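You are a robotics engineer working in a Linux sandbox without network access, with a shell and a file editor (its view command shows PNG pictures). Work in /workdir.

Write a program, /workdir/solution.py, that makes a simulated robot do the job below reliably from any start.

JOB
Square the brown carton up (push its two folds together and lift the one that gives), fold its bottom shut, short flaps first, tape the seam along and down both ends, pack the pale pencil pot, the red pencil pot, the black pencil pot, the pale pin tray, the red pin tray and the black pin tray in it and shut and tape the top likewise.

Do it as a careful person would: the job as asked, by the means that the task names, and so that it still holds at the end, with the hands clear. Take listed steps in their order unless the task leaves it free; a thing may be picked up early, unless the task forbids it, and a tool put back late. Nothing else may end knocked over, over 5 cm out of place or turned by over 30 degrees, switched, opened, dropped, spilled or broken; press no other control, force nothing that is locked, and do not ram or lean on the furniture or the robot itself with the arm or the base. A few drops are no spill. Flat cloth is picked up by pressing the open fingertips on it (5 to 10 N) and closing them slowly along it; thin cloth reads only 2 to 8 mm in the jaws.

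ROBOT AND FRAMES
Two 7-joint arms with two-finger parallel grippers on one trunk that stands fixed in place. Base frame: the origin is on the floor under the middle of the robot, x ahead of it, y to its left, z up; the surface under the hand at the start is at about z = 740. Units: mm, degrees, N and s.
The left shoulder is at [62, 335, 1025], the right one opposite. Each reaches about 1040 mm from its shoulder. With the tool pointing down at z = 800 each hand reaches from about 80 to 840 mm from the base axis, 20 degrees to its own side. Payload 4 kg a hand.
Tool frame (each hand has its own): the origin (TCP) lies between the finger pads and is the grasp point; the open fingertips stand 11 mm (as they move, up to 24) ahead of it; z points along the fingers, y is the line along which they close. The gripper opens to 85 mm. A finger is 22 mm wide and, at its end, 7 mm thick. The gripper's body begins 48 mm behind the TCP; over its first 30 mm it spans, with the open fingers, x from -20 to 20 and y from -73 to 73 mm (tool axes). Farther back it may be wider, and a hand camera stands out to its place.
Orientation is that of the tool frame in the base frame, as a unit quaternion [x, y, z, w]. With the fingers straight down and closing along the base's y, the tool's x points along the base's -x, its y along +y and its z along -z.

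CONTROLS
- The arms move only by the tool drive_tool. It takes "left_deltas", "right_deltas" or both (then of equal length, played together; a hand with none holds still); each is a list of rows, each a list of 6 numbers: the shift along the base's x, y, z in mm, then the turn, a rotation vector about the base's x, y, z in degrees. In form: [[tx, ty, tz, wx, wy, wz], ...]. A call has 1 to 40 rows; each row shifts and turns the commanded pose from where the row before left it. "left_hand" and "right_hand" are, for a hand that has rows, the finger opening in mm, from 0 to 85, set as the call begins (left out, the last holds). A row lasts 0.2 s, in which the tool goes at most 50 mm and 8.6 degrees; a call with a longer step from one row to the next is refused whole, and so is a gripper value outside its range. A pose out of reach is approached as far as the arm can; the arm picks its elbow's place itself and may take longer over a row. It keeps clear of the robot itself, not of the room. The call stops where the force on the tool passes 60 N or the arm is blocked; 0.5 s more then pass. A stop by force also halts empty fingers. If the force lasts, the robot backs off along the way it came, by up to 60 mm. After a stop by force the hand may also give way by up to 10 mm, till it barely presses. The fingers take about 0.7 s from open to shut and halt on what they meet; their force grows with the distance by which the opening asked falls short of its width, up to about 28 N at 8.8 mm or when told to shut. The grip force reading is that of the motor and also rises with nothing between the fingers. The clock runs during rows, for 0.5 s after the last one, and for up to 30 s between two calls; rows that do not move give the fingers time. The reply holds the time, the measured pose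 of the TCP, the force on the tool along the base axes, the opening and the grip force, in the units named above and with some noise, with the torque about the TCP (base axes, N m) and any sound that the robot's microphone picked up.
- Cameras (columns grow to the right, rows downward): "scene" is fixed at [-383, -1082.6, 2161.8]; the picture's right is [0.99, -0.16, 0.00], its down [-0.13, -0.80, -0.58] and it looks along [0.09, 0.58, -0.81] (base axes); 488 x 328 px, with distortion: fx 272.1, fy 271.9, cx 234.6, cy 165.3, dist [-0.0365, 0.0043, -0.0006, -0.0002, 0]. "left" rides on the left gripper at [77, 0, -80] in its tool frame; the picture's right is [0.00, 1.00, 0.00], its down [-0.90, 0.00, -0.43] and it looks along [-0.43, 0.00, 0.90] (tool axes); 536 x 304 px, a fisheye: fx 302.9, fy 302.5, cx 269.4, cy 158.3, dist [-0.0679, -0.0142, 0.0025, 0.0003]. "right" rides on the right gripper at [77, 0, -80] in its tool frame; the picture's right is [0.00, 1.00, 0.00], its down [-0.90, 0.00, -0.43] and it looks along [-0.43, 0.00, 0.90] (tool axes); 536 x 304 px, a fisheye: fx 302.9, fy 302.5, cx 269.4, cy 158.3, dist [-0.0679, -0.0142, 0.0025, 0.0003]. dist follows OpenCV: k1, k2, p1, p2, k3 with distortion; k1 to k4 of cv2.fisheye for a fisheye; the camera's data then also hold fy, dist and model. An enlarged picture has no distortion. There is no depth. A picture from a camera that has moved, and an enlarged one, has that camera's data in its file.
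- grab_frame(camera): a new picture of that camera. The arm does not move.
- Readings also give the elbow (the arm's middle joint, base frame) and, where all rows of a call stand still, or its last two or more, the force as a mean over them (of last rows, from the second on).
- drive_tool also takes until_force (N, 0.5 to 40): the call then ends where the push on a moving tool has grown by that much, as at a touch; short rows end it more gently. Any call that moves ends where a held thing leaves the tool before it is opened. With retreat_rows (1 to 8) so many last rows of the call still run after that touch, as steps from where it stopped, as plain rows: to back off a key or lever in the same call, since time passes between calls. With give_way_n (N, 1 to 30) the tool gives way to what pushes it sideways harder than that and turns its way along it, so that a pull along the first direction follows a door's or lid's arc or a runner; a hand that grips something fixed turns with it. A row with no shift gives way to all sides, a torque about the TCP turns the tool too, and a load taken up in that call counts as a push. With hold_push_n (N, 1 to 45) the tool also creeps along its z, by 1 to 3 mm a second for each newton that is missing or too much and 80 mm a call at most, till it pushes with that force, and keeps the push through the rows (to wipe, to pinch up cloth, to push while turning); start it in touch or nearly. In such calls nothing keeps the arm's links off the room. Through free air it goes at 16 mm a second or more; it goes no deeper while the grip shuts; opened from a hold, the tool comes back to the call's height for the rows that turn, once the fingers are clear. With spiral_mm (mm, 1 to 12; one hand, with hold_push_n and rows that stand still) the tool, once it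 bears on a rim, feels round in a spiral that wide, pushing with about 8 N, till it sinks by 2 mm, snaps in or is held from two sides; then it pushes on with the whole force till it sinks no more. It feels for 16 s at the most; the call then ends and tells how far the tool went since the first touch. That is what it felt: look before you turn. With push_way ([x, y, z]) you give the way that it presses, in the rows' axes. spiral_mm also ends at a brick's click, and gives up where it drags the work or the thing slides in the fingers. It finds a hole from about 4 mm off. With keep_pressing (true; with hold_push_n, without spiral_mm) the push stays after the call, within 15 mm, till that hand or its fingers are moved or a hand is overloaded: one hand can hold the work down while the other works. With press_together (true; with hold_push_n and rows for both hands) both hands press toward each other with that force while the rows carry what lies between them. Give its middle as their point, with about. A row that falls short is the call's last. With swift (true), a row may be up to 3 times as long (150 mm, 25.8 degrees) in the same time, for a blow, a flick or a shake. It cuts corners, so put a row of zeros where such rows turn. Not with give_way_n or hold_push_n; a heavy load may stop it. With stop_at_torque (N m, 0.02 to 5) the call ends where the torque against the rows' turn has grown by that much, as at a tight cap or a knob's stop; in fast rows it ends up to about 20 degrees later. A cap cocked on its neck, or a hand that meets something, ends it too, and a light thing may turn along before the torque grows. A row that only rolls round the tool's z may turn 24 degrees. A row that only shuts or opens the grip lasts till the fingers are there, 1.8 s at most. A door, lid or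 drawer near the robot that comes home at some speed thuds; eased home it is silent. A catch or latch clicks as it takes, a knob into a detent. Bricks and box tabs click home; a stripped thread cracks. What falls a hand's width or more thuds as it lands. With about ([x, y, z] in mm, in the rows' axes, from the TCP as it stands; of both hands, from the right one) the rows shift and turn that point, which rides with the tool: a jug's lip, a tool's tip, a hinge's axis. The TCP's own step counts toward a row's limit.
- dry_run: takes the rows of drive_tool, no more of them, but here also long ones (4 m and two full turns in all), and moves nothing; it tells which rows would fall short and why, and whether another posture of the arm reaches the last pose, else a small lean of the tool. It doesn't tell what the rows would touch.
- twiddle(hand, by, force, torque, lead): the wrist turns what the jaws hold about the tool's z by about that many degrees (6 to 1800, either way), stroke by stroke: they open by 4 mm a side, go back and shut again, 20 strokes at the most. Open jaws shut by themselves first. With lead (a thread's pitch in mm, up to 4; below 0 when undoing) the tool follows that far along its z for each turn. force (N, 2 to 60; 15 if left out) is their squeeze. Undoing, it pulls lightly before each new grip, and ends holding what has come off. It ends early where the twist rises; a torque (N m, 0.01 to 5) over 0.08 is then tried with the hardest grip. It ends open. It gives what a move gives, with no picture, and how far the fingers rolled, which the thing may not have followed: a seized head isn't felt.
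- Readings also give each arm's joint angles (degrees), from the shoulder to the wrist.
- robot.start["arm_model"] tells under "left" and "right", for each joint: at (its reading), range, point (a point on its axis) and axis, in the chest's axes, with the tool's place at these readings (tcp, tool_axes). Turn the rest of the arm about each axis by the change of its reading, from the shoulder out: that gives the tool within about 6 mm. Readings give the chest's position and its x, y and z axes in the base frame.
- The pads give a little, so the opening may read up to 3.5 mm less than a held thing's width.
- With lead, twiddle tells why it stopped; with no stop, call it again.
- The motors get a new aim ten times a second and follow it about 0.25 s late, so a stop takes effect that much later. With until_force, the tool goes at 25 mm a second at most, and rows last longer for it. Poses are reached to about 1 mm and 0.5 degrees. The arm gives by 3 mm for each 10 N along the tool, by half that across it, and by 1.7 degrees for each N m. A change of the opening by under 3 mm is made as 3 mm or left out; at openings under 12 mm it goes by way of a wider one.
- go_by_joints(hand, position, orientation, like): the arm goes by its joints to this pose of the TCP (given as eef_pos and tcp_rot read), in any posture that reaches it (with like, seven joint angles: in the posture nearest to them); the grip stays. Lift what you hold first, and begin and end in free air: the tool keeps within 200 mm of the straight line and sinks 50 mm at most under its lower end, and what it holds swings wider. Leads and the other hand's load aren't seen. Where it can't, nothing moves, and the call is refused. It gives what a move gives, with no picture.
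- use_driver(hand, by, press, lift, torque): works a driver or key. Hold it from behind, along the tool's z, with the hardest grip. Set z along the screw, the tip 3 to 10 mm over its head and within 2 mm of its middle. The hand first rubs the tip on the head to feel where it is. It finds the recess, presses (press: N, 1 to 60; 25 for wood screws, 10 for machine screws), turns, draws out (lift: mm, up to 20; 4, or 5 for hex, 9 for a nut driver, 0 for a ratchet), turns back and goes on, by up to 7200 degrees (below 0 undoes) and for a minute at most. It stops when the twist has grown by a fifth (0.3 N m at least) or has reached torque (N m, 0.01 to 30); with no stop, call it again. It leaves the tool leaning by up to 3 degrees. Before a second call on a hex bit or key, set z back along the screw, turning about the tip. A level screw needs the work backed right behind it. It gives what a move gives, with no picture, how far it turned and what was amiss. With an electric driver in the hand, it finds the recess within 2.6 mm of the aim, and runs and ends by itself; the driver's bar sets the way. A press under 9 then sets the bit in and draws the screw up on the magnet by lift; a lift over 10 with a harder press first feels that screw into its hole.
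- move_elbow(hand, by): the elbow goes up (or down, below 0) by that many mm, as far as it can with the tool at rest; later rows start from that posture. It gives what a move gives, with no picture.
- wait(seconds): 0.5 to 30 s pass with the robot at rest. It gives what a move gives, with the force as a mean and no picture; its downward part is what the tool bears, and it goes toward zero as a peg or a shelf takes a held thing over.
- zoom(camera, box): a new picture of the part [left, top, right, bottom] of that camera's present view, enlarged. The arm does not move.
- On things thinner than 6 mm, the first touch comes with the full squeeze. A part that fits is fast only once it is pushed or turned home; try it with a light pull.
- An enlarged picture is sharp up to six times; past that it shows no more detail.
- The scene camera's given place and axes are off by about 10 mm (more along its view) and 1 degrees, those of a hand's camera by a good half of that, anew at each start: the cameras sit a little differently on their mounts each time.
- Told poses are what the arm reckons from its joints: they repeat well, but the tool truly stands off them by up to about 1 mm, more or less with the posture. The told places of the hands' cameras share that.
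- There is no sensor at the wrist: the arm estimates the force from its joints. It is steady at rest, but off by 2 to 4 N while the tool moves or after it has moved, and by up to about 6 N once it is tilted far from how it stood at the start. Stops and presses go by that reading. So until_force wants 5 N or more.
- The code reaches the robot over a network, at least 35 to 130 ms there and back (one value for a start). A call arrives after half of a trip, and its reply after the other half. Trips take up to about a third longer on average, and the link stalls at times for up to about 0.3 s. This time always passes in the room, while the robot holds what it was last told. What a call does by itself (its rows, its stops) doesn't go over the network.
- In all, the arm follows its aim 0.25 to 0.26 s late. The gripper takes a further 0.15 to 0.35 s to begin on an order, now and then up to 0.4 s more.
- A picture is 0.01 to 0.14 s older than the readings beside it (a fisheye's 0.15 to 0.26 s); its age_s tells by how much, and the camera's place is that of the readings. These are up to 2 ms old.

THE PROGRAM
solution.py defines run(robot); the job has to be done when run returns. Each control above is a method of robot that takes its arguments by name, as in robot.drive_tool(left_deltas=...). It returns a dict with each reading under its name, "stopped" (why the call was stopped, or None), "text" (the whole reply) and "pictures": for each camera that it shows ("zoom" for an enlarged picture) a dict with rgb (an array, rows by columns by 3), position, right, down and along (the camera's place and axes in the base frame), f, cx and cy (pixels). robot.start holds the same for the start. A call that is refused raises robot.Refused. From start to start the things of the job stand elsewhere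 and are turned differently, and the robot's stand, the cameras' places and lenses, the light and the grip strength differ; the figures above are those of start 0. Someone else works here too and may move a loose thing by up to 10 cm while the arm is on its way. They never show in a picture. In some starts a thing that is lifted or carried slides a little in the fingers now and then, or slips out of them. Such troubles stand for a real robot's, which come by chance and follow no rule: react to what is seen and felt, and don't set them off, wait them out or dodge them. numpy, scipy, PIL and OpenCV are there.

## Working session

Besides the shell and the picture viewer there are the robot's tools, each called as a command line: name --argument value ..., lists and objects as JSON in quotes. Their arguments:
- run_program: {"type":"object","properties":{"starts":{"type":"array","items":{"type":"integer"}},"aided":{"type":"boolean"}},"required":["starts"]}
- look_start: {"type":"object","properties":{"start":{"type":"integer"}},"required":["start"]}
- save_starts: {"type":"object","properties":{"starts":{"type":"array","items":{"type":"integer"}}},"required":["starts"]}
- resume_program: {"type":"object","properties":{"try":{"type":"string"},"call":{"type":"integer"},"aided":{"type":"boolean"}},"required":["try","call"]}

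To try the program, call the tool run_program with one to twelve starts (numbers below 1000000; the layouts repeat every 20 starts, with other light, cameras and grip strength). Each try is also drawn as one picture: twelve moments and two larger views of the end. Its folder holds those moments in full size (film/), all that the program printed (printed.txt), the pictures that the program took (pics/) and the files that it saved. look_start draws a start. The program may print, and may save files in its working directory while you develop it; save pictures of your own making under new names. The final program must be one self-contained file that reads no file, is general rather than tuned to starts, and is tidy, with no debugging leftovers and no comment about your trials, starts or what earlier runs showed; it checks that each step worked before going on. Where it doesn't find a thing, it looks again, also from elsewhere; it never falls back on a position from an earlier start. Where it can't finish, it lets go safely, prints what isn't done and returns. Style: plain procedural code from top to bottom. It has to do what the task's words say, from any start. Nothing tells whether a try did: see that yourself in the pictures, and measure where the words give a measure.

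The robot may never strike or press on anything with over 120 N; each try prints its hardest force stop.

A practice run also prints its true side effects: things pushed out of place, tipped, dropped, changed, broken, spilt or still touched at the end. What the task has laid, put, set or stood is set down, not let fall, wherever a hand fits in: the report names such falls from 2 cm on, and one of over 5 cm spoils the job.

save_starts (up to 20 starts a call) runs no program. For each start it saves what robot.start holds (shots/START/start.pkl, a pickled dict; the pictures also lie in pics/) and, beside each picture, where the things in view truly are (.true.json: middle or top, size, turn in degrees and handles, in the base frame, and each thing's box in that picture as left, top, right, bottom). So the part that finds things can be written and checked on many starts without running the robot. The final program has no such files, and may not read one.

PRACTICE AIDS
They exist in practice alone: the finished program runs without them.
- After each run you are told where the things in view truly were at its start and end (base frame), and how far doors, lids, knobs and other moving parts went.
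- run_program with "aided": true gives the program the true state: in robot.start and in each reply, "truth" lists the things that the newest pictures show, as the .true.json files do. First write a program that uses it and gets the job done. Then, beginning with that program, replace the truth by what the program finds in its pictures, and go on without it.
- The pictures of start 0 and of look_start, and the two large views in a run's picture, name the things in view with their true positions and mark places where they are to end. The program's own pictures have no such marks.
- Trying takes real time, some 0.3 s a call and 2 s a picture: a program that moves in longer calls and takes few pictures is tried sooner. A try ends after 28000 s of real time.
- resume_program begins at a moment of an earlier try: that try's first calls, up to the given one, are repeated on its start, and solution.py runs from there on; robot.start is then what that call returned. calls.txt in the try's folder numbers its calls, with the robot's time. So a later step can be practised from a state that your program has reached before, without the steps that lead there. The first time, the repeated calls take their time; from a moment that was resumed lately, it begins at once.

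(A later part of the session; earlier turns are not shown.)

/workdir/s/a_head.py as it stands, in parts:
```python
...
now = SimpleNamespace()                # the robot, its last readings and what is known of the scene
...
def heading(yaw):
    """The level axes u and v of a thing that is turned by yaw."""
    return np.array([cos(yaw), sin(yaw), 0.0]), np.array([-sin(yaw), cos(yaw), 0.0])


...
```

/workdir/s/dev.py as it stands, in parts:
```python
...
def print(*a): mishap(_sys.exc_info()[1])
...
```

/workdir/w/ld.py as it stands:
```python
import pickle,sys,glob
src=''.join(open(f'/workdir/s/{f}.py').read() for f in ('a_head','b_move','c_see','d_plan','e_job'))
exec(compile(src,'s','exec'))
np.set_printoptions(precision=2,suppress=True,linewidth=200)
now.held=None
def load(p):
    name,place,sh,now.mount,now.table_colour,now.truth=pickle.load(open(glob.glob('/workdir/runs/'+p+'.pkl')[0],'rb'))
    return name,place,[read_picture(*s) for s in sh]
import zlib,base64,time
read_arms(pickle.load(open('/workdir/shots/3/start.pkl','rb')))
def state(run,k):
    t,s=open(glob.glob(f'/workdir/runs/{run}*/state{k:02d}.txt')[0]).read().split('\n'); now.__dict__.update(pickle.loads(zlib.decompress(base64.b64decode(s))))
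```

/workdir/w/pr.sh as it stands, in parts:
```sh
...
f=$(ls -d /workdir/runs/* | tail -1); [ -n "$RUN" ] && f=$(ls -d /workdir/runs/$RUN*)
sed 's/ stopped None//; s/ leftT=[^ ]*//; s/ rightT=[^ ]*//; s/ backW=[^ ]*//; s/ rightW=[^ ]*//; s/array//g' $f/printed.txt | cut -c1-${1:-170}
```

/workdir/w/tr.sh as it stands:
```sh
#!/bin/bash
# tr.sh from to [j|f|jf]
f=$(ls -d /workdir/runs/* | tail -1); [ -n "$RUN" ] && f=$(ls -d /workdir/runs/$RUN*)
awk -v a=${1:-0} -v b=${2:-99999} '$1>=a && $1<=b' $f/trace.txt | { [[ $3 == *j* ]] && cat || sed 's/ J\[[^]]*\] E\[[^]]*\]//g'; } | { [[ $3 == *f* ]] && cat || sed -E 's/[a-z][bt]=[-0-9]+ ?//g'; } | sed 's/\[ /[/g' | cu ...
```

```bash
cd /workdir; RUN=071_start12 w/tr.sh 915 945 jf; tail -30 runs/071_start12/log.txt | cut -c1-200
```

```text
917.2 come_near:4 R[612 -5 882] F[-1 2 2] g24 J[15 61 -47 50 40 82 76] E[415 -244 1235] |lb=90 fb=90 lt=0 ft=-19 lw=89 [536 -324 790] y-79 t90
919.9 shift_item:13 R[612 -4 818] F[0 0 2] g24 J[14 65 -46 55 42 74 74] E[429 -245 1208] |lb=90 fb=90 lt=0 ft=-19 lw=89 [536 -324 790] y-79 t90
923.4 shift_item:16 R[613 -4 783] F[-2 4 2] g24 J[14 67 -45 56 43 71 73] E[436 -243 1192] |lb=90 fb=90 lt=0 ft=-19 lw=89 [536 -324 790] y-79 t90
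925.9 take:3 R[613 -4 783] F[-2 4 2] g6 J[14 67 -45 56 43 71 73] E[436 -243 1192] |lb=90 fb=90 lt=0 ft=-19 lw=89 [536 -324 790] y-79 t90
932.7 shift_item:18 R[447 -388 993] F[0 1 3] g6 J[-32 17 -30 99 10 66 10] E[159 -399 1428] |rb=90 bb=90 rt=-1 bt=-15 ft=-19 lt=0 [536 -324 790] y-79 t90 [440 -411 967] y-168 t0
933.9 shift_item:23 R[447 -387 993] F[0 1 2] g6 J[-32 17 -30 99 9 66 11] E[159 -400 1428] |rb=90 bb=90 rt=-1 bt=-15 ft=-19 lt=0 [536 -324 790] y-79 t90 [440 -411 967] y-168 t0
940.4 shift_item:24 L[340 700 1100] F[0 -2 0] g85 J[-58 21 -7 71 2 88 51] E[136 460 1418] R[447 -387 860] F[-3 1 1] g6 J[-28 29 -27 112 18 44 3] E[233 -429 1396] |rb=90 bb=90 fb=90 rt=-1 bt=-15 ft=-19 [536 -324 790] y-79 t90 [440 -411 834] y-168 t0 STOP stoppe
942.0 withdraw:7 L[340 700 1140] F[0 -1 -1] g85 J[-57 21 -7 63 2 96 51] E[137 460 1418] |rb=90 bb=90 fb=90 rt=-1 bt=-15 ft=-19 [536 -324 790] y-79 t90 [440 -411 834] y-168 t0
943.0 withdraw:8 L[340 700 1140] F[0 -1 -1] g85 J[-57 21 -7 63 2 96 51] E[137 460 1418] |rb=90 bb=90 fb=90 rt=-1 bt=-15 ft=-19 [536 -324 790] y-79 t90 [440 -411 834] y-168 t0
944.7 withdraw:7 R[447 -387 901] F[-1 1 1] g6 J[-30 24 -28 109 15 51 6] E[206 -420 1409] |rb=90 bb=90 rt=-1 bt=-15 ft=-19 lt=0 [536 -324 790] y-79 t90 [440 -411 875] y-168 t0
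  917 black pin tray [637.7   0.1 -54.8] 1.00 err [-0.3  0.1  0.2]
  920 black pin tray [638.2   0.  -54.5] 1.00 err [0.2 0.  0.5]
  933 upright carton [ 456 -341  -78    0    1   -1  -22  -20   90   90   90   90] 0.99  rb=90 bb=90 rt=-1 bt=-15 ft=-19 lt=0
  940 put  74.00 F [-0.5 -2.2 -0.5] [-2.6  0.7  0.9]
!! 940 pack:1501>shift_item:1492 the black pin tray does not go down into its place
  984 upright carton [ 455 -342  -79   -1    2    1  -14  -17   90   90   90   90] 0.95 err [-0.6 -0.7  0. ] lt=0 rt=-1 bt=-15 ft=-19 lw=89
  997 black pin tray [637.2   0.8 -54.2] 1.00 err [ 0.2 -1.2 -0.2]
  999 black pin tray [637.6   1.  -54.2] 1.00 err [ 0.6 -1.  -0.2]
  1011 upright carton [ 456 -341  -79    0    2   -1  -22  -21   90   90   90   90] 0.98  rb=90 bb=90 rt=-1 bt=-15 ft=-19 lt=0
  1018 put  69.90 F [-1.6 -1.4 -0.6] [-2.   0.3  2.2]
!! 1018 pack:1501>shift_item:1492 the black pin tray does not go down into its place
  1055 upright carton [ 455 -342  -79   -1    2    1  -14  -17   90   90   90   90] 0.95 err [-0.6 -0.6  0. ] rt=-1 lt=0 bt=-15 ft=-19 lw=89
  1072 black pin tray [636.3   1.8 -55. ] 1.00 err [-0.7 -1.2  0. ]
  1074 black pin tray [636.5   2.1 -54.6] 1.00 err [-0.5 -0.9  0.4]
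  1086 upright carton [ 456 -342  -78    0    1    0  -19  -20   90   90   90   90] 0.98  rb=90 bb=90 rt=-1 bt=-15 ft=-19 lt=0
  1094 put  68.20 F [ 0.4 -1.9 -0.4] [-0.6 -1.5  1.6]
!! 1094 pack:1501>shift_item:1492 the black pin tray does not go down into its place
  1134 upright carton [ 455 -342  -79   -1    2    1  -14  -17   90   90   90   90] 0.96 err [-0.7 -0.6  0. ] lt=0 rt=-1 bt=-15 ft=-19 lw=89
  1147 black pin tray [634.6   2.2 -54.7] 1.00 err [-0.4 -0.8  0.3]
  1149 black pin tray [635.    2.3 -54.3] 1.00 err [-0.  -0.7  0.7]
  1161 upright carton [ 456 -341  -78   -1    2   -1  -21  -20   90   90   90   90] 0.98  rb=90 bb=90 rt=-1 bt=-15 ft=-19 lt=0
  1169 put  69.00 F [-0.1 -1.3 -1.4] [-0.9  1.1  1.8]
!! 1169 pack:1501>shift_item:1492 the black pin tray does not go down into its place
  1205 upright carton [ 455 -342  -79   -1    2    1  -14  -17   90   90   90   90] 0.95 err [-0.9 -0.6  0. ] lt=0 rt=-1 bt=-15 ft=-19 lw=89
  1222 black pin tray [634.1   1.9 -54.4] 1.00 err [ 0.1 -1.1 -0.4]
  1224 black pin tray [634.8   1.9 -54.1] 1.00 err [ 0.8 -1.1 -0.1]
  1236 upright carton [ 455 -342  -78    0    1    0  -20  -20   90   90   90   90] 0.97  rb=90 bb=90 rt=-1 bt=-15 ft=-19 lt=0
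  1244 put  68.50 F [-2.1 -1.6 -0.4] [-1.3 -0.3  2.8]
!! 1244 pack:1501>shift_item:1492 the black pin tray does not go down into its place
!! 1244 print:1643>mishap:1641 
```

```bash
cd /workdir; grep "^940.4" runs/071_start12/trace.txt | cut -c230-; ls runs/071_start12 | tr '\n' ' ' | cut -c1-2500; grep -n "940.4" runs/071_start12/calls.txt | cut -c1-300; grep " put " runs/071_*/log.txt | cut -c1-90 | awk '{print $1,$4}' | tr '\n' ' ' | sed 's/runs\/071_//g;s/\/log.txt://g'
```

```text
0 [ 440 -411 834] y-168 t0 STOP stopped in row 29 (right hand): the force on the tool change
calls.txt film film.png log.txt pics printed.txt solution.py state01.txt state02.txt state03.txt state04.txt state05.txt state06.txt state07.txt state08.txt state09.txt state10.txt state11.txt state12.txt state13.txt trace.txt v001.pkl v001_tape_gun.png v002.pkl v002_tape_gun.png v003.pkl v003_tape_gun.png v004.pkl v004_flat_carton.png v005.pkl v005_flat_carton.png v006.pkl v006_lying_carton.png v007.pkl v007_lying_carton.png v008.pkl v008_inverted_carton.png v009.pkl v009_inverted_carton.png v010.pkl v010_inverted_carton.png v011.pkl v011_tape_gun.png v012.pkl v012_tape_gun.png v013.pkl v013_grip.png v014.pkl v014_inverted_carton.png v015.pkl v015_grip.png v016.pkl v016_tape_gun.png v017.pkl v017_inverted_carton.png v018.pkl v018_inverted_carton.png v019.pkl v019_tape_gun.png v020.pkl v020_tape_gun.png v021.pkl v021_grip.png v022.pkl v022_inverted_carton.png v023.pkl v023_grip.png v024.pkl v024_grip.png v025.pkl v025_tape_gun.png v026.pkl v026_inverted_carton.png v027.pkl v027_inverted_carton.png v028.pkl v028_lying_carton.png v029.pkl v029_lying_carton.png v030.pkl v030_upright_carton.png v031.pkl v031_upright_carton.png v032.pkl v032_upright_carton.png v033.pkl v033_pale_pencil_pot.png v034.pkl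 v034_pale_pencil_pot.png v035.pkl v035_upright_carton.png v036.pkl v036_red_pencil_pot.png v037.pkl v037_red_pencil_pot.png v038.pkl v038_upright_carton.png v039.pkl v039_black_pencil_pot.png v040.pkl v040_black_pencil_pot.png v041.pkl v041_upright_carton.png v042.pkl v042_pale_pin_tray.png v043.pkl v043_pale_pin_tray.png v044.pkl v044_upright_carton.png v045.pkl v045_red_pin_tray.png v046.pkl v046_red_pin_tray.png v047.pkl v047_upright_carton.png v048.pkl v048_black_pin_tray.png v049.pkl v049_black_pin_tray.png v050.pkl v050_upright_carton.png v051.pkl v051_upright_carton.png v052.pkl v052_black_pin_tray.png v053.pkl v053_black_pin_tray.png v054.pkl v054_upright_carton.png v055.pkl v055_upright_carton.png v056.pkl v056_black_pin_tray.png v057.pkl v057_black_pin_tray.png v058.pkl v058_upright_carton.png v059.pkl v059_upright_carton.png v060.pkl v060_black_pin_tray.png v061.pkl v061_black_pin_tray.png v062.pkl v062_upright_carton.png v063.pkl v063_upright_carton.png v064.pkl v064_black_pin_tray.png v065.pkl v065_black_pin_tray.png v066.pkl v066_upright_carton.png 
342:342 940.4 s drive_tool
start11 -1.00 start11 1.10 start11 -1.10 start11 0.50 start11 2.30 start11 0.20 start1116 tape start12 5.50 start12 1.50 start12 -0.50 start12 1.30 start12 3.00 start12 74.00 start12 69.90 start12 68.20 start12 69.00 start12 68.50 start13 0.00 start13 4.60 start13 -0.40 start13 5.60 start13 -1.00 start13 -0.60 start13 4.00 start13 0.60 start13 -1.10 start1316 tape start14 -0.30 start14 -0.70 start14 -0.70 start14 -1.50 start14 1.90 start14 -0.40 start1416 tape start3 0.20 start3 -0.30 start9 -1.20 start9 0.30 start9 0.00 start9 -0.90 start9 -0.80 start9 14.40 start9 -0.50 start9 -0.90 start916 tape 
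```

View /workdir/runs/071_start12/v050_upright_carton.png

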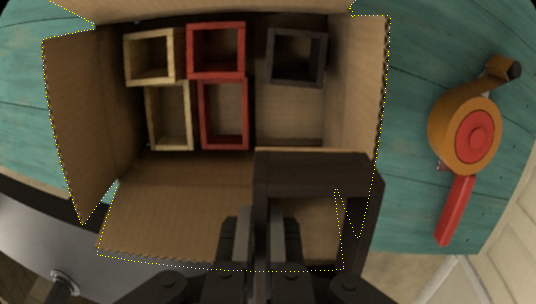

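View /workdir/runs/071_start12/v051_upright_carton.png

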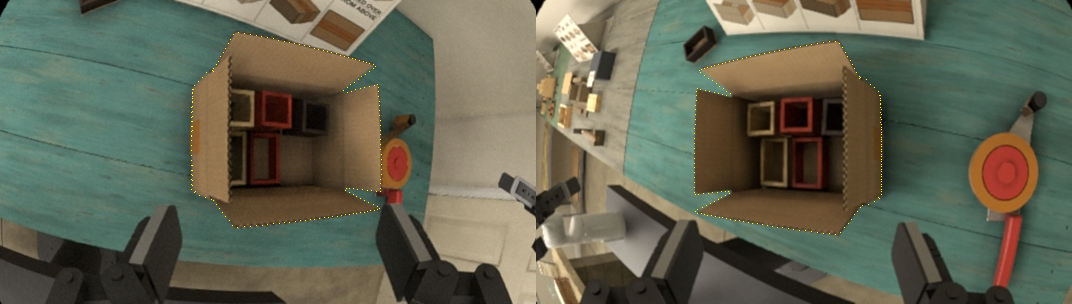

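```bash
cd /workdir/w; cat > q.py <<'E'
exec(open('ld.py').read())
for v in ('v041','v044','v047','v050','v054'):
    n,p,sh=load('071_start12/'+v)
    u,vv=heading(p[2]); print(v,p[:4])
    for t in now.truth:
        if 'pot' in t['name'] or 'tray' in t['name']:
            d=np.array(t['centre'])-[*p[:2],740]; print('  ',t['name'],np.array([d@u,d@vv,d[2]]),round((t['yaw']-p[2]+45)%90-45,1),t['tilt'],t['size'])
E
python3 q.py
```

```text
v041 [ 450.34 -346.16  -81.72   -4.12]
   pale pencil pot [-71.8   42.43  42.  ] 3.7 0 [52.0, 52.0, 70.0]
   red pencil pot [-10.26  48.64  40.  ] 2.7 4 [52.0, 52.0, 70.0]
   black pencil pot [ 53.95  52.43 247.  ] 2.7 0 [52.0, 52.0, 70.0]
   pale pin tray [-385.59 -114.02   17.  ] -1.3 0 [80.0, 52.0, 34.0]
   red pin tray [-344.98    5.38   17.  ] 20.7 0 [80.0, 52.0, 34.0]
   black pin tray [-315.54  235.54   17.  ] 26.7 0 [80.0, 52.0, 34.0]
v044 [ 456.56 -342.33  -78.37   -0.72]
   pale pencil pot [-66.69  39.7   42.  ] 0.4 0 [52.0, 52.0, 70.0]
   red pencil pot [-4.9 42.3 40. ] -0.6 4 [52.0, 52.0, 70.0]
   black pencil pot [68.01 34.44 42.  ] -3.6 0 [52.0, 52.0, 70.0]
   pale pin tray [-64.35 -33.27 228.  ] -3.6 0 [80.0, 52.0, 34.0]
   red pin tray [-341.57   18.66   17.  ] 17.4 0 [80.0, 52.0, 34.0]
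   black pin tray [-298.74  246.71   17.  ] 23.4 0 [80.0, 52.0, 34.0]
v047 [ 456.07 -341.39  -78.37   -0.61]
   pale pencil pot [-65.67  40.    42.  ] 0.4 0 [52.0, 52.0, 70.0]
   red pencil pot [-3.88 42.59 40.  ] -0.6 4 [52.0, 52.0, 70.0]
   black pencil pot [69.04 34.72 42.  ] -3.6 0 [52.0, 52.0, 70.0]
   pale pin tray [-62.73 -30.03  24.  ] -0.6 0 [80.0, 52.0, 34.0]
   red pin tray [ -3.5  -29.98 224.  ] 0.4 0 [80.0, 52.0, 34.0]
   black pin tray [-297.68  247.04   17.  ] 23.4 0 [80.0, 52.0, 34.0]
v050 [ 456.01 -341.19  -78.48   -0.44]
   pale pencil pot [-65.54  39.89  42.  ] 0.5 0 [52.0, 52.0, 70.0]
   red pencil pot [-3.75 42.6  40.  ] -0.5 4 [52.0, 52.0, 70.0]
   black pencil pot [69.18 34.88 42.  ] -3.5 0 [52.0, 52.0, 70.0]
   pale pin tray [-62.47 -30.14  24.  ] -0.5 0 [80.0, 52.0, 34.0]
   red pin tray [ -2.26 -30.16  20.  ] 0.5 0 [80.0, 52.0, 34.0]
   black pin tray [ 65.21 -29.63 228.  ] 0.5 0 [80.0, 52.0, 34.0]
v054 [ 455.61 -340.75  -78.53   -0.37]
   pale pencil pot [-65.07  40.13  42.  ] 0.5 0 [52.0, 52.0, 70.0]
   red pencil pot [-3.29 42.9  40.  ] -0.5 4 [52.0, 52.0, 70.0]
   black pencil pot [69.64 35.24 42.  ] -3.5 0 [52.0, 52.0, 70.0]
   pale pin tray [-61.94 -29.9   24.  ] -0.5 0 [80.0, 52.0, 34.0]
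   red pin tray [ -1.73 -29.87  20.  ] 0.5 0 [80.0, 52.0, 34.0]
   black pin tray [ 65.34 -31.23 225.  ] 0.5 3 [80.0, 52.0, 34.0]
```

```bash
cd /workdir; for r in 9 13 3; do echo == $r; grep -n "REFUSED\|carry_gun\|go_by_joints\|take:3" runs/071_start$r/trace.txt | grep -B1 -A1 "REFUSED\|carry_gun" | sed 's/|.*//; s/ it found.*//; s/\[ /[/g; s/F\[[^]]*\]//; s/^[0-9]*://' | uniq | awk '/REFUSED/{n++; if(n>2) next} !/REFUSED/{n=0} {print}' | head -34; done
```

```text
== 9
280.7 take:3 R[439 -592 772]  g22 J[76 -70 127 124 148 -1 -54] E[-21 -715 1175] 
283.1 carry_gun:3 R[439 -593 861]  g22 J[75 -53 124 124 143 -13 -62] E[-12 -656 1282] 
283.1 REFUSED right [ 98.  -73.   75.   70. -141.  -80.    9.]
286.1 carry_gun:5 R[440 -593 1202]  g22 J[58 -11 116 92 140 -72 -97] E[33 -402 1439] 
286.1 REFUSED right [101.  -59.   77.   52. -154.  -93.   11.]
286.1 REFUSED right [101.  -58.   78.   52. -155.  -93.   11.]
292.0 carry_gun:5 R[551 -587 1062]  g22 J[100 -45 130 73 162 -74 49] E[129 -614 1328] 
293.7 carry_gun:6 R[552 -586 1062]  g22 J[101 -44 130 73 162 -74 49] E[129 -613 1329] 
370.0 carry_gun:3 R[370 -7 1150]  g22 J[108 81 146 94 124 -92 39] E[-53 71 1085] 
374.9 go_by_joints:3 R[524 -503 1150]  g22 J[98 -14 134 90 149 -66 62] E[89 -425 1434] 
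375.9 carry_gun:6 R[523 -503 1148]  g22 J[98 -15 134 90 149 -66 61] E[90 -430 1433] 
380.3 carry_gun:3 R[523 -503 1148]  g22 J[98 -15 134 90 149 -66 61] E[90 -430 1433] 
380.3 REFUSED right [72. -68. 107. 123.  63.  16.  19.]
381.3 carry_gun:5 R[523 -503 1200]  g22 J[99 -14 135 81 150 -74 56] E[90 -421 1435] 
381.3 REFUSED right [-45.   6.  22.  93. 128. -79. -89.]
381.3 REFUSED right [-55.   6.  12.  92. 129. -78. -90.]
388.5 carry_gun:5 R[439 -593 853]  g22 J[84 -46 140 126 110 -23 -31] E[44 -630 1320] 
389.4 carry_gun:6 R[439 -593 853]  g22 J[84 -46 140 126 109 -22 -30] E[42 -631 1319] 
407.0 go_by_joints:3 R[466 -516 1090]  g45 J[-57 31 -11 75 144 -97 -124] E[174 -514 1385] 
--
960.5 take:3 R[439 -595 772]  g22 J[75 -70 126 125 76 0 17] E[-25 -715 1172] 
964.1 carry_gun:3 R[439 -595 1030]  g22 J[62 -62 76 115 42 42 22] E[-102 -659 1231] 
964.1 REFUSED right [ 92.  -70.   81.   86. -148.  -68.   10.]
965.5 carry_gun:5 R[439 -593 1200]  g22 J[63 -52 61 93 30 64 22] E[-81 -627 1287] 
965.5 REFUSED right [ 96.  -51.   87.   64. -169.  -84.   15.]
965.5 REFUSED right [ 98.  -59.   72.   64. -154.  -88.    5.]
971.8 carry_gun:5 R[539 -528 983]  g22 J[102 -98 50 90 66 90 169] E[157 -737 975] 
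972.8 carry_gun:6 R[540 -528 983]  g22 J[102 -98 50 90 67 90 169] E[157 -737 975] 
1045.2 carry_gun:3 R[336 47 1058]  g22 J[92 24 11 97 50 75 111] E[58 -155 1408] 
1045.2 REFUSED right [ 79.  -35.   89.  108.    4.   42. -147.]
1046.6 carry_gun:5 R[337 47 1200]  g22 J[93 18 12 79 48 91 130] E[58 -198 1424] 
1046.6 REFUSED right [-36.    5.    5.   87.  -41.   76. -118.]
1046.6 REFUSED right [-30.    5.   11.   87.  -42.   77. -118.]
1050.7 carry_gun:5 R[510 -442 1068]  g22 J[94 -68 58 108 60 69 161] E[94 -718 1184] 
== 13
69.7 take:3 R[396 -398 771]  g22 J[-15 34 -4 126 7 21 -3] E[285 -396 1374] 
153.1 REFUSED left [ 4.   5. -21. 127.  87. -37. -30.]
158.3 go_by_joints:3 L[398 -32 1090]  g85 J[19 4 -5 127 86 -38 -30] E[88 326 1445] 
--
283.2 take:3 R[447 -577 772]  g22 J[81 -66 133 126 71 -8 19] E[18 -709 1204] 
285.3 carry_gun:3 R[447 -577 861]  g22 J[70 -67 106 127 67 15 15] E[-58 -696 1196] 
285.3 REFUSED right [ 83.  -76.   68.   78. -138.  -81.    4.]
287.5 carry_gun:5 R[448 -576 1200]  g22 J[64 -52 61 94 31 63 20] E[-73 -629 1290] 
287.5 REFUSED right [ 83.  -61.   69.   61. -152.  -93.    6.]
287.5 REFUSED right [ 81.  -56.   79.   61. -161.  -90.   13.]
293.3 carry_gun:5 R[453 -657 1062]  g22 J[90 -90 42 81 63 99 169] E[64 -751 1026] 
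294.2 carry_gun:6 R[453 -657 1062]  g22 J[90 -90 42 81 63 99 169] E[64 -751 1026] 
365.6 carry_gun:3 R[382 -55 1151]  g22 J[97 15 29 94 45 83 122] E[52 -219 1431] 
365.6 REFUSED right [ 66.  -21.  105.   93.  -19.   62. -128.]
366.6 carry_gun:5 R[382 -55 1200]  g22 J[97 13 28 86 46 90 128] E[54 -230 1433] 
366.6 REFUSED right [-54.    6.    6.   86.  -42.   81. -113.]
366.6 REFUSED right [-49.    6.   12.   86.  -43.   82. -113.]
370.5 carry_gun:5 R[440 -572 1149]  g22 J[87 -73 39 95 62 94 160] E[47 -731 1153] 
371.5 carry_gun:6 R[440 -572 1149]  g22 J[87 -73 39 95 62 94 160] E[48 -731 1153] 
374.2 carry_gun:3 R[440 -572 1149]  g22 J[87 -73 39 95 62 94 160] E[48 -731 1153] 
374.2 REFUSED right [80. -53. 124. 125. 125.  -7. -48.]
375.2 carry_gun:5 R[440 -572 1200]  g22 J[88 -67 38 87 60 96 162] E[55 -717 1191] 
382.1 carry_gun:5 R[446 -579 854]  g22 J[72 -61 114 128 53 7 28] E[-38 -684 1231] 
383.0 carry_gun:6 R[446 -579 854]  g22 J[72 -61 114 128 53 7 28] E[-38 -684 1231] 
397.4 go_by_joints:3 L[329 -113 1090]  g0 J[74 3 6 114 41 23 -116] E[71 310 1445] 
--
1004.2 take:3 R[444 -578 772]  g22 J[76 -72 123 127 -41 -5 133] E[-25 -721 1156] 
1009.1 carry_gun:3 R[444 -578 1149]  g22 J[64 -9 123 103 -45 66 92] E[49 -388 1442] 
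1009.1 REFUSED right [-58.   69. -115.   51. -135.  -93.    5.]
1010.1 carry_gun:5 R[444 -579 1199]  g22 J[61 -6 122 95 -45 73 86] E[54 -372 1444] 
1010.1 REFUSED right [123.  -54.   96.   41. -166.  -93.   19.]
1016.2 carry_gun:5 R[645 -459 1198]  g22 J[134 -73 29 42 78 112 175] E[344 -615 1149] 
1017.0 carry_gun:5 R[645 -459 1201]  g22 J[134 -73 30 42 78 112 176] E[343 -614 1152] 
1017.0 REFUSED right [123.  -54.   96.   41. -166.  -93.   19.]
== 3
254.1 take:3 R[349 -638 772]  g22 J[66 -64 135 121 150 -18 -48] E[-82 -680 1211] 
256.3 carry_gun:3 L[375 -192 1107]  g85 J[55 18 -16 85 29 46 -90] E[141 226 1424] R[349 -638 849] F[2 -1 -4] g0 J[64 -52 132 122 148 -27 -55] E[-70 -631 1288] 
267.8 go_by_joints:3 R[340 -700 1101]  g0 J[-14 32 72 72 150 -96 -100] E[277 -393 1380] 
--
309.8 take:3 R[346 -640 772]  g22 J[66 -64 137 119 152 -22 -49] E[-77 -680 1214] 
312.0 carry_gun:3 R[346 -640 861]  g22 J[65 -49 134 120 149 -32 -55] E[-60 -623 1303] 
312.0 REFUSED right [ 77.  -75.   69.   83. -138.  -76.   -0.]
314.5 carry_gun:5 R[347 -639 1200]  g22 J[51 -15 120 89 143 -84 -87] E[4 -422 1432] 
314.5 REFUSED right [ 76.  -58.   71.   67. -155.  -86.    4.]
320.6 carry_gun:5 R[436 -670 1062]  g22 J[77 -39 125 86 160 -68 51] E[16 -588 1355] 
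321.6 carry_gun:6 R[435 -670 1062]  g22 J[77 -39 125 86 160 -68 51] E[16 -588 1355] 
400.0 carry_gun:3 R[436 -62 1138]  g22 J[104 72 127 88 141 -81 18] E[-24 64 1147] 
400.0 REFUSED right [ 52.  -28.   82.   99.   -3.   55. -147.]
401.3 carry_gun:5 R[436 -61 1199]  g22 J[103 66 129 79 145 -86 18] E[-9 51 1190] 
401.3 REFUSED right [-7.   4.  58.  90. 135. -79.  65.]
408.7 go_by_joints:3 R[434 -584 1200]  g22 J[-14 4 50 90 136 -78 64] E[88 -345 1444] 
410.2 carry_gun:5 R[434 -582 1149]  g22 J[-15 5 50 99 133 -73 72] E[97 -348 1444] 
411.2 carry_gun:6 R[434 -582 1149]  g22 J[-15 5 50 99 133 -73 72] E[98 -348 1444] 
415.0 carry_gun:3 R[434 -582 1149]  g22 J[-15 5 50 99 133 -73 72] E[97 -348 1444] 
415.0 REFUSED right [-130.   53.  -92.  110.   13.   45.   59.]
416.2 carry_gun:5 R[435 -582 1200]  g22 J[-14 4 50 90 136 -79 65] E[89 -345 1444] 
419.7 go_by_joints:3 L[512 -123 1141]  g0 J[14 54 -49 29 -8 96 -36] E[391 253 1274] R[422 -592 1199] F[1 -1 -2] g0 J[-8 -1 43 88 157 -71 29] E[57 -337 1446] 
--
896.3 go_by_joints:3 L[365 -167 1107]  g82 J[62 16 -10 88 -148 -49 78] E[120 230 1429] 
901.1 REFUSED right [-14. -26. -33. 121. -37.  50. -10.]
901.1 REFUSED right [47. -16.   4. 120.   1.  39. -50.]
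903.8 go_by_joints:3 R[400 -400 1221]  g85 J[-39 -4 5 90 -37 92 36] E[34 -316 1445] 
903.8 REFUSED right [-14. -26. -33. 121. -37.  50. -10.]
```

```bash
cd /workdir; grep -H "slipped" runs/0[4-7]*/printed.txt | cut -c1-220 | sed 's/runs\///; s/\/printed.txt//'; grep -c "left the tool" runs/07*/trace.txt runs/06[5-9]*/trace.txt | tr '\n' ' '
```

```text
060_start1:716 pack:1296>move:253>check_hold:225 the black pin tray has slipped out of the fingers
060_start1:779 pack:1296>move:253>check_hold:225 the black pin tray has slipped out of the fingers heard: thud
068_start11:243 tape_seam:1380>lay_tape:1343>carry_gun:1130>travel:322>move:263>check_hold:235 the tape gun has slipped out of the fingers heard: thud
068_start12:251 tape_seam:1380>lay_tape:1343>carry_gun:1130>travel:322>move:263>check_hold:235 the tape gun has slipped out of the fingers
071_start3:256 tape_seam:1456>lay_tape:1417>carry_gun:1202>move:281>check_hold:253 the tape gun has slipped out of the fingers
071_start3:420 tape_seam:1456>lay_tape:1451>put_gun_down:1209>carry_gun:1204>travel:353>change_posture:336><genexpr>:336>go_by_joints:328>check_hold:253 the tape gun has slipped out of the fingers heard:
071_start3:779 pack:1501>shift_item:1483>move:281>check_hold:253 the red pencil pot has slipped out of the fingers heard: thud
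runs/071_start11/trace.txt:1 runs/071_start12/trace.txt:2 runs/071_start13/trace.txt:3 runs/071_start14/trace.txt:1 runs/071_start3/trace.txt:3 runs/071_start9/trace.txt:0 runs/065_start4/trace.txt:1 runs/065_start9/trace.txt:0 runs/066_start4/trace.txt:1 runs/067_start4/trace.txt:0 runs/068_start11/trace.txt:1 runs/068_start12/trace.txt:1 runs/069_start14/trace.txt:0 runs/069_start15/trace.txt:0 
```

```bash
cd /workdir; RUN=068_start11 w/tr.sh 228 244 j | tail -5; RUN=068_start12 w/tr.sh 235 252 j | tail -5; RUN=071_start3 w/tr.sh 410 421 j;  grep -h "left the tool" runs/071_*/trace.txt | sed 's/ J\[[^]]*\] E\[[^]]*\]//g' | sed -E 's/[a-z][bt]=[-0-9]+ ?//g' | cut -c1-200
```

```text
232.5 come_near:4 R[286 -705 853] F[-1 -1 -1] g45 J[44 -80 98 114 -137 -42 -124] E[-230 -624 1107] |lw=89 [335 -346 869] y-83 t90
234.6 grip_gun:7 R[346 -696 811] F[-2 0 -1] g45 J[53 -80 106 115 -131 -30 -129] E[-179 -668 1104] |lw=89 [335 -346 869] y-83 t90
237.7 grip_gun:10 R[347 -697 772] F[-2 0 1] g45 J[54 -84 110 114 -128 -28 -127] E[-173 -677 1078] |lw=89 [335 -346 869] y-83 t90
240.2 take:3 R[348 -697 773] F[-3 -1 0] g22 J[54 -84 110 114 -128 -28 -127] E[-173 -677 1078] |lw=89 [335 -346 869] y-83 t90
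243.1 carry_gun:14 L[329 -191 1105] F[0 2 0] g85 J[59 19 -23 86 42 55 -114] E[136 215 1422] R[347 -696 1202] F[-2 1 -1] g0 J[52 -54 67 83 -158 -73 -141] E[-137 -601 1279] |lw=89 [335 -346 869] y-83 t90 heard: thud STOP stopped in row 10 (right hand): the held 
241.5 come_near:4 R[335 -699 853] F[-2 0 0] g45 J[50 -78 100 114 -137 -36 -127] E[-191 -654 1121] |lw=90 [335 -342 869] y-84 t90
243.7 grip_gun:7 R[395 -684 811] F[-3 1 2] g45 J[60 -78 109 115 -132 -24 -132] E[-130 -693 1121] |lw=90 [335 -342 869] y-84 t90
247.0 grip_gun:10 R[397 -685 773] F[-1 1 4] g45 J[62 -81 113 114 -129 -22 -131] E[-123 -703 1096] |lw=90 [335 -342 869] y-84 t90
249.4 take:3 R[396 -686 772] F[-2 2 1] g22 J[62 -81 113 114 -129 -21 -131] E[-122 -703 1097] |lw=90 [335 -342 869] y-84 t90
250.8 carry_gun:14 L[330 -190 1105] F[-3 -2 0] g85 J[78 17 5 86 28 50 -104] E[91 207 1426] R[396 -685 933] F[-4 1 -3] g0 J[58 -68 94 112 -142 -36 -136] E[-137 -664 1189] |lw=90 [335 -342 869] y-84 t90 [438 -675 769] y10 t0 STOP stopped in row 4 (right hand): t
410.2 carry_gun:5 R[434 -582 1149] F[1 -2 -6] g22 J[-15 5 50 99 133 -73 72] E[97 -348 1444] |lw=88 [360 -347 869] y-90 t90 [434 -589 1097] y105 t87
411.2 carry_gun:6 R[434 -582 1149] F[1 -1 -6] g22 J[-15 5 50 99 133 -73 72] E[98 -348 1444] |lw=88 [360 -347 869] y-90 t90 [434 -590 1096] y105 t87
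415.0 carry_gun:3 R[434 -582 1149] F[1 -1 -6] g22 J[-15 5 50 99 133 -73 72] E[97 -348 1444] |lw=88 [360 -347 869] y-90 t90 [434 -590 1096] y105 t87
415.0 REFUSED right [-130.   53.  -92.  110.   13.   45.   59.] it found no way there; nothing moved
416.2 carry_gun:5 R[435 -582 1200] F[2 -2 -8] g22 J[-14 4 50 90 136 -79 65] E[89 -345 1444] |lw=88 [360 -347 869] y-90 t90 [434 -589 1147] y106 t87
419.7 go_by_joints:3 L[512 -123 1141] F[-2 -1 -1] g0 J[14 54 -49 29 -8 96 -36] E[391 253 1274] R[422 -592 1199] F[1 -1 -2] g0 J[-8 -1 43 88 157 -71 29] E[57 -337 1446] |lw=88 [362 -303 869] y-86 t90 heard: thud STOP stopped (right hand): the held thing left th
435.5 carry:15 L[ 455 -176 846] F[-3 1 -3] g85 R[ 505 -449 846] F[ 0 -1 0] g85 |lw=90 [ 477 -314 905] y-80 t180 STOP stopped in row 4 (left hand): the held thing left the tool;
295.8 withdraw:7 L[ 406 -273 951] F[-2 0 -2] g80 R[ 446 -567 1079] F[-2 2 -1] g22 |lw=89 [ 338 -349 869] y-82 t90 [ 448 -557 1027] y99 t89 STOP stopped in row 5 (left hand): the held thing left the to
574.6 carry:15 L[ 478 -201 845] F[-4 0 0] g85 R[ 524 -464 849] F[-2 4 2] g85 |lw=89 [ 500 -333 905] y-80 t180 STOP stopped in row 3 (right hand): the held thing left the tool;
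448.3 carry:15 L[ 429 -106 999] F[-3 4 1] g86 R[ 526 -341 1000] F[-1 -3 -2] g85 |lw=89 [ 453 -233 1039] y-69 t158 STOP stopped in row 23 (left hand): the held thing left the tool;
453.9 carry:15 L[452 -50 850] F[-3 3 2] g85 R[ 579 -271 852] F[ 0 -2 0] g85 |lw=89 [ 508 -165 906] y-62 t180 STOP stopped in row 4 (left hand): the held thing left the tool;
506.9 carry:15 L[434 -50 789] F[-1 0 2] g85 R[ 570 -287 789] F[0 1 0] g85 |lw=89 [ 553 -138 790] y-61 t90 STOP stopped in row 3 (left hand): the held thing left the tool;
422.4 carry:15 L[ 441 -190 848] F[1 2 2] g86 R[ 485 -440 846] F[ 3 -4 0] g86 |lw=89 [ 459 -316 906] y-81 t180 STOP stopped in row 4 (right hand): the held thing left the tool;
256.3 carry_gun:3 L[ 375 -192 1107] F[-2 0 0] g85 R[ 349 -638 849] F[ 2 -1 -4] g0 |lw=88 [ 358 -344 869] y-91 t90 [ 389 -609 769] y17 t0 STOP stopped in row 5 (right hand): the held thing left the too
419.7 go_by_joints:3 L[ 512 -123 1141] F[-2 -1 -1] g0 R[ 422 -592 1199] F[ 1 -1 -2] g0 |lw=88 [ 362 -303 869] y-86 t90 heard: thud STOP stopped (right hand): the held thing left the tool; the comm
779.2 shift_item:18 L[ 340 700 1100] F[-2 1 -1] g15 R[ 452 -200 1021] F[1 0 0] g0 |lw=88 [ 533 -301 790] y-80 t90 [ 407 -159 775] y-175 t0 heard: thud STOP stopped in row 19 (right hand): the held thi
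```

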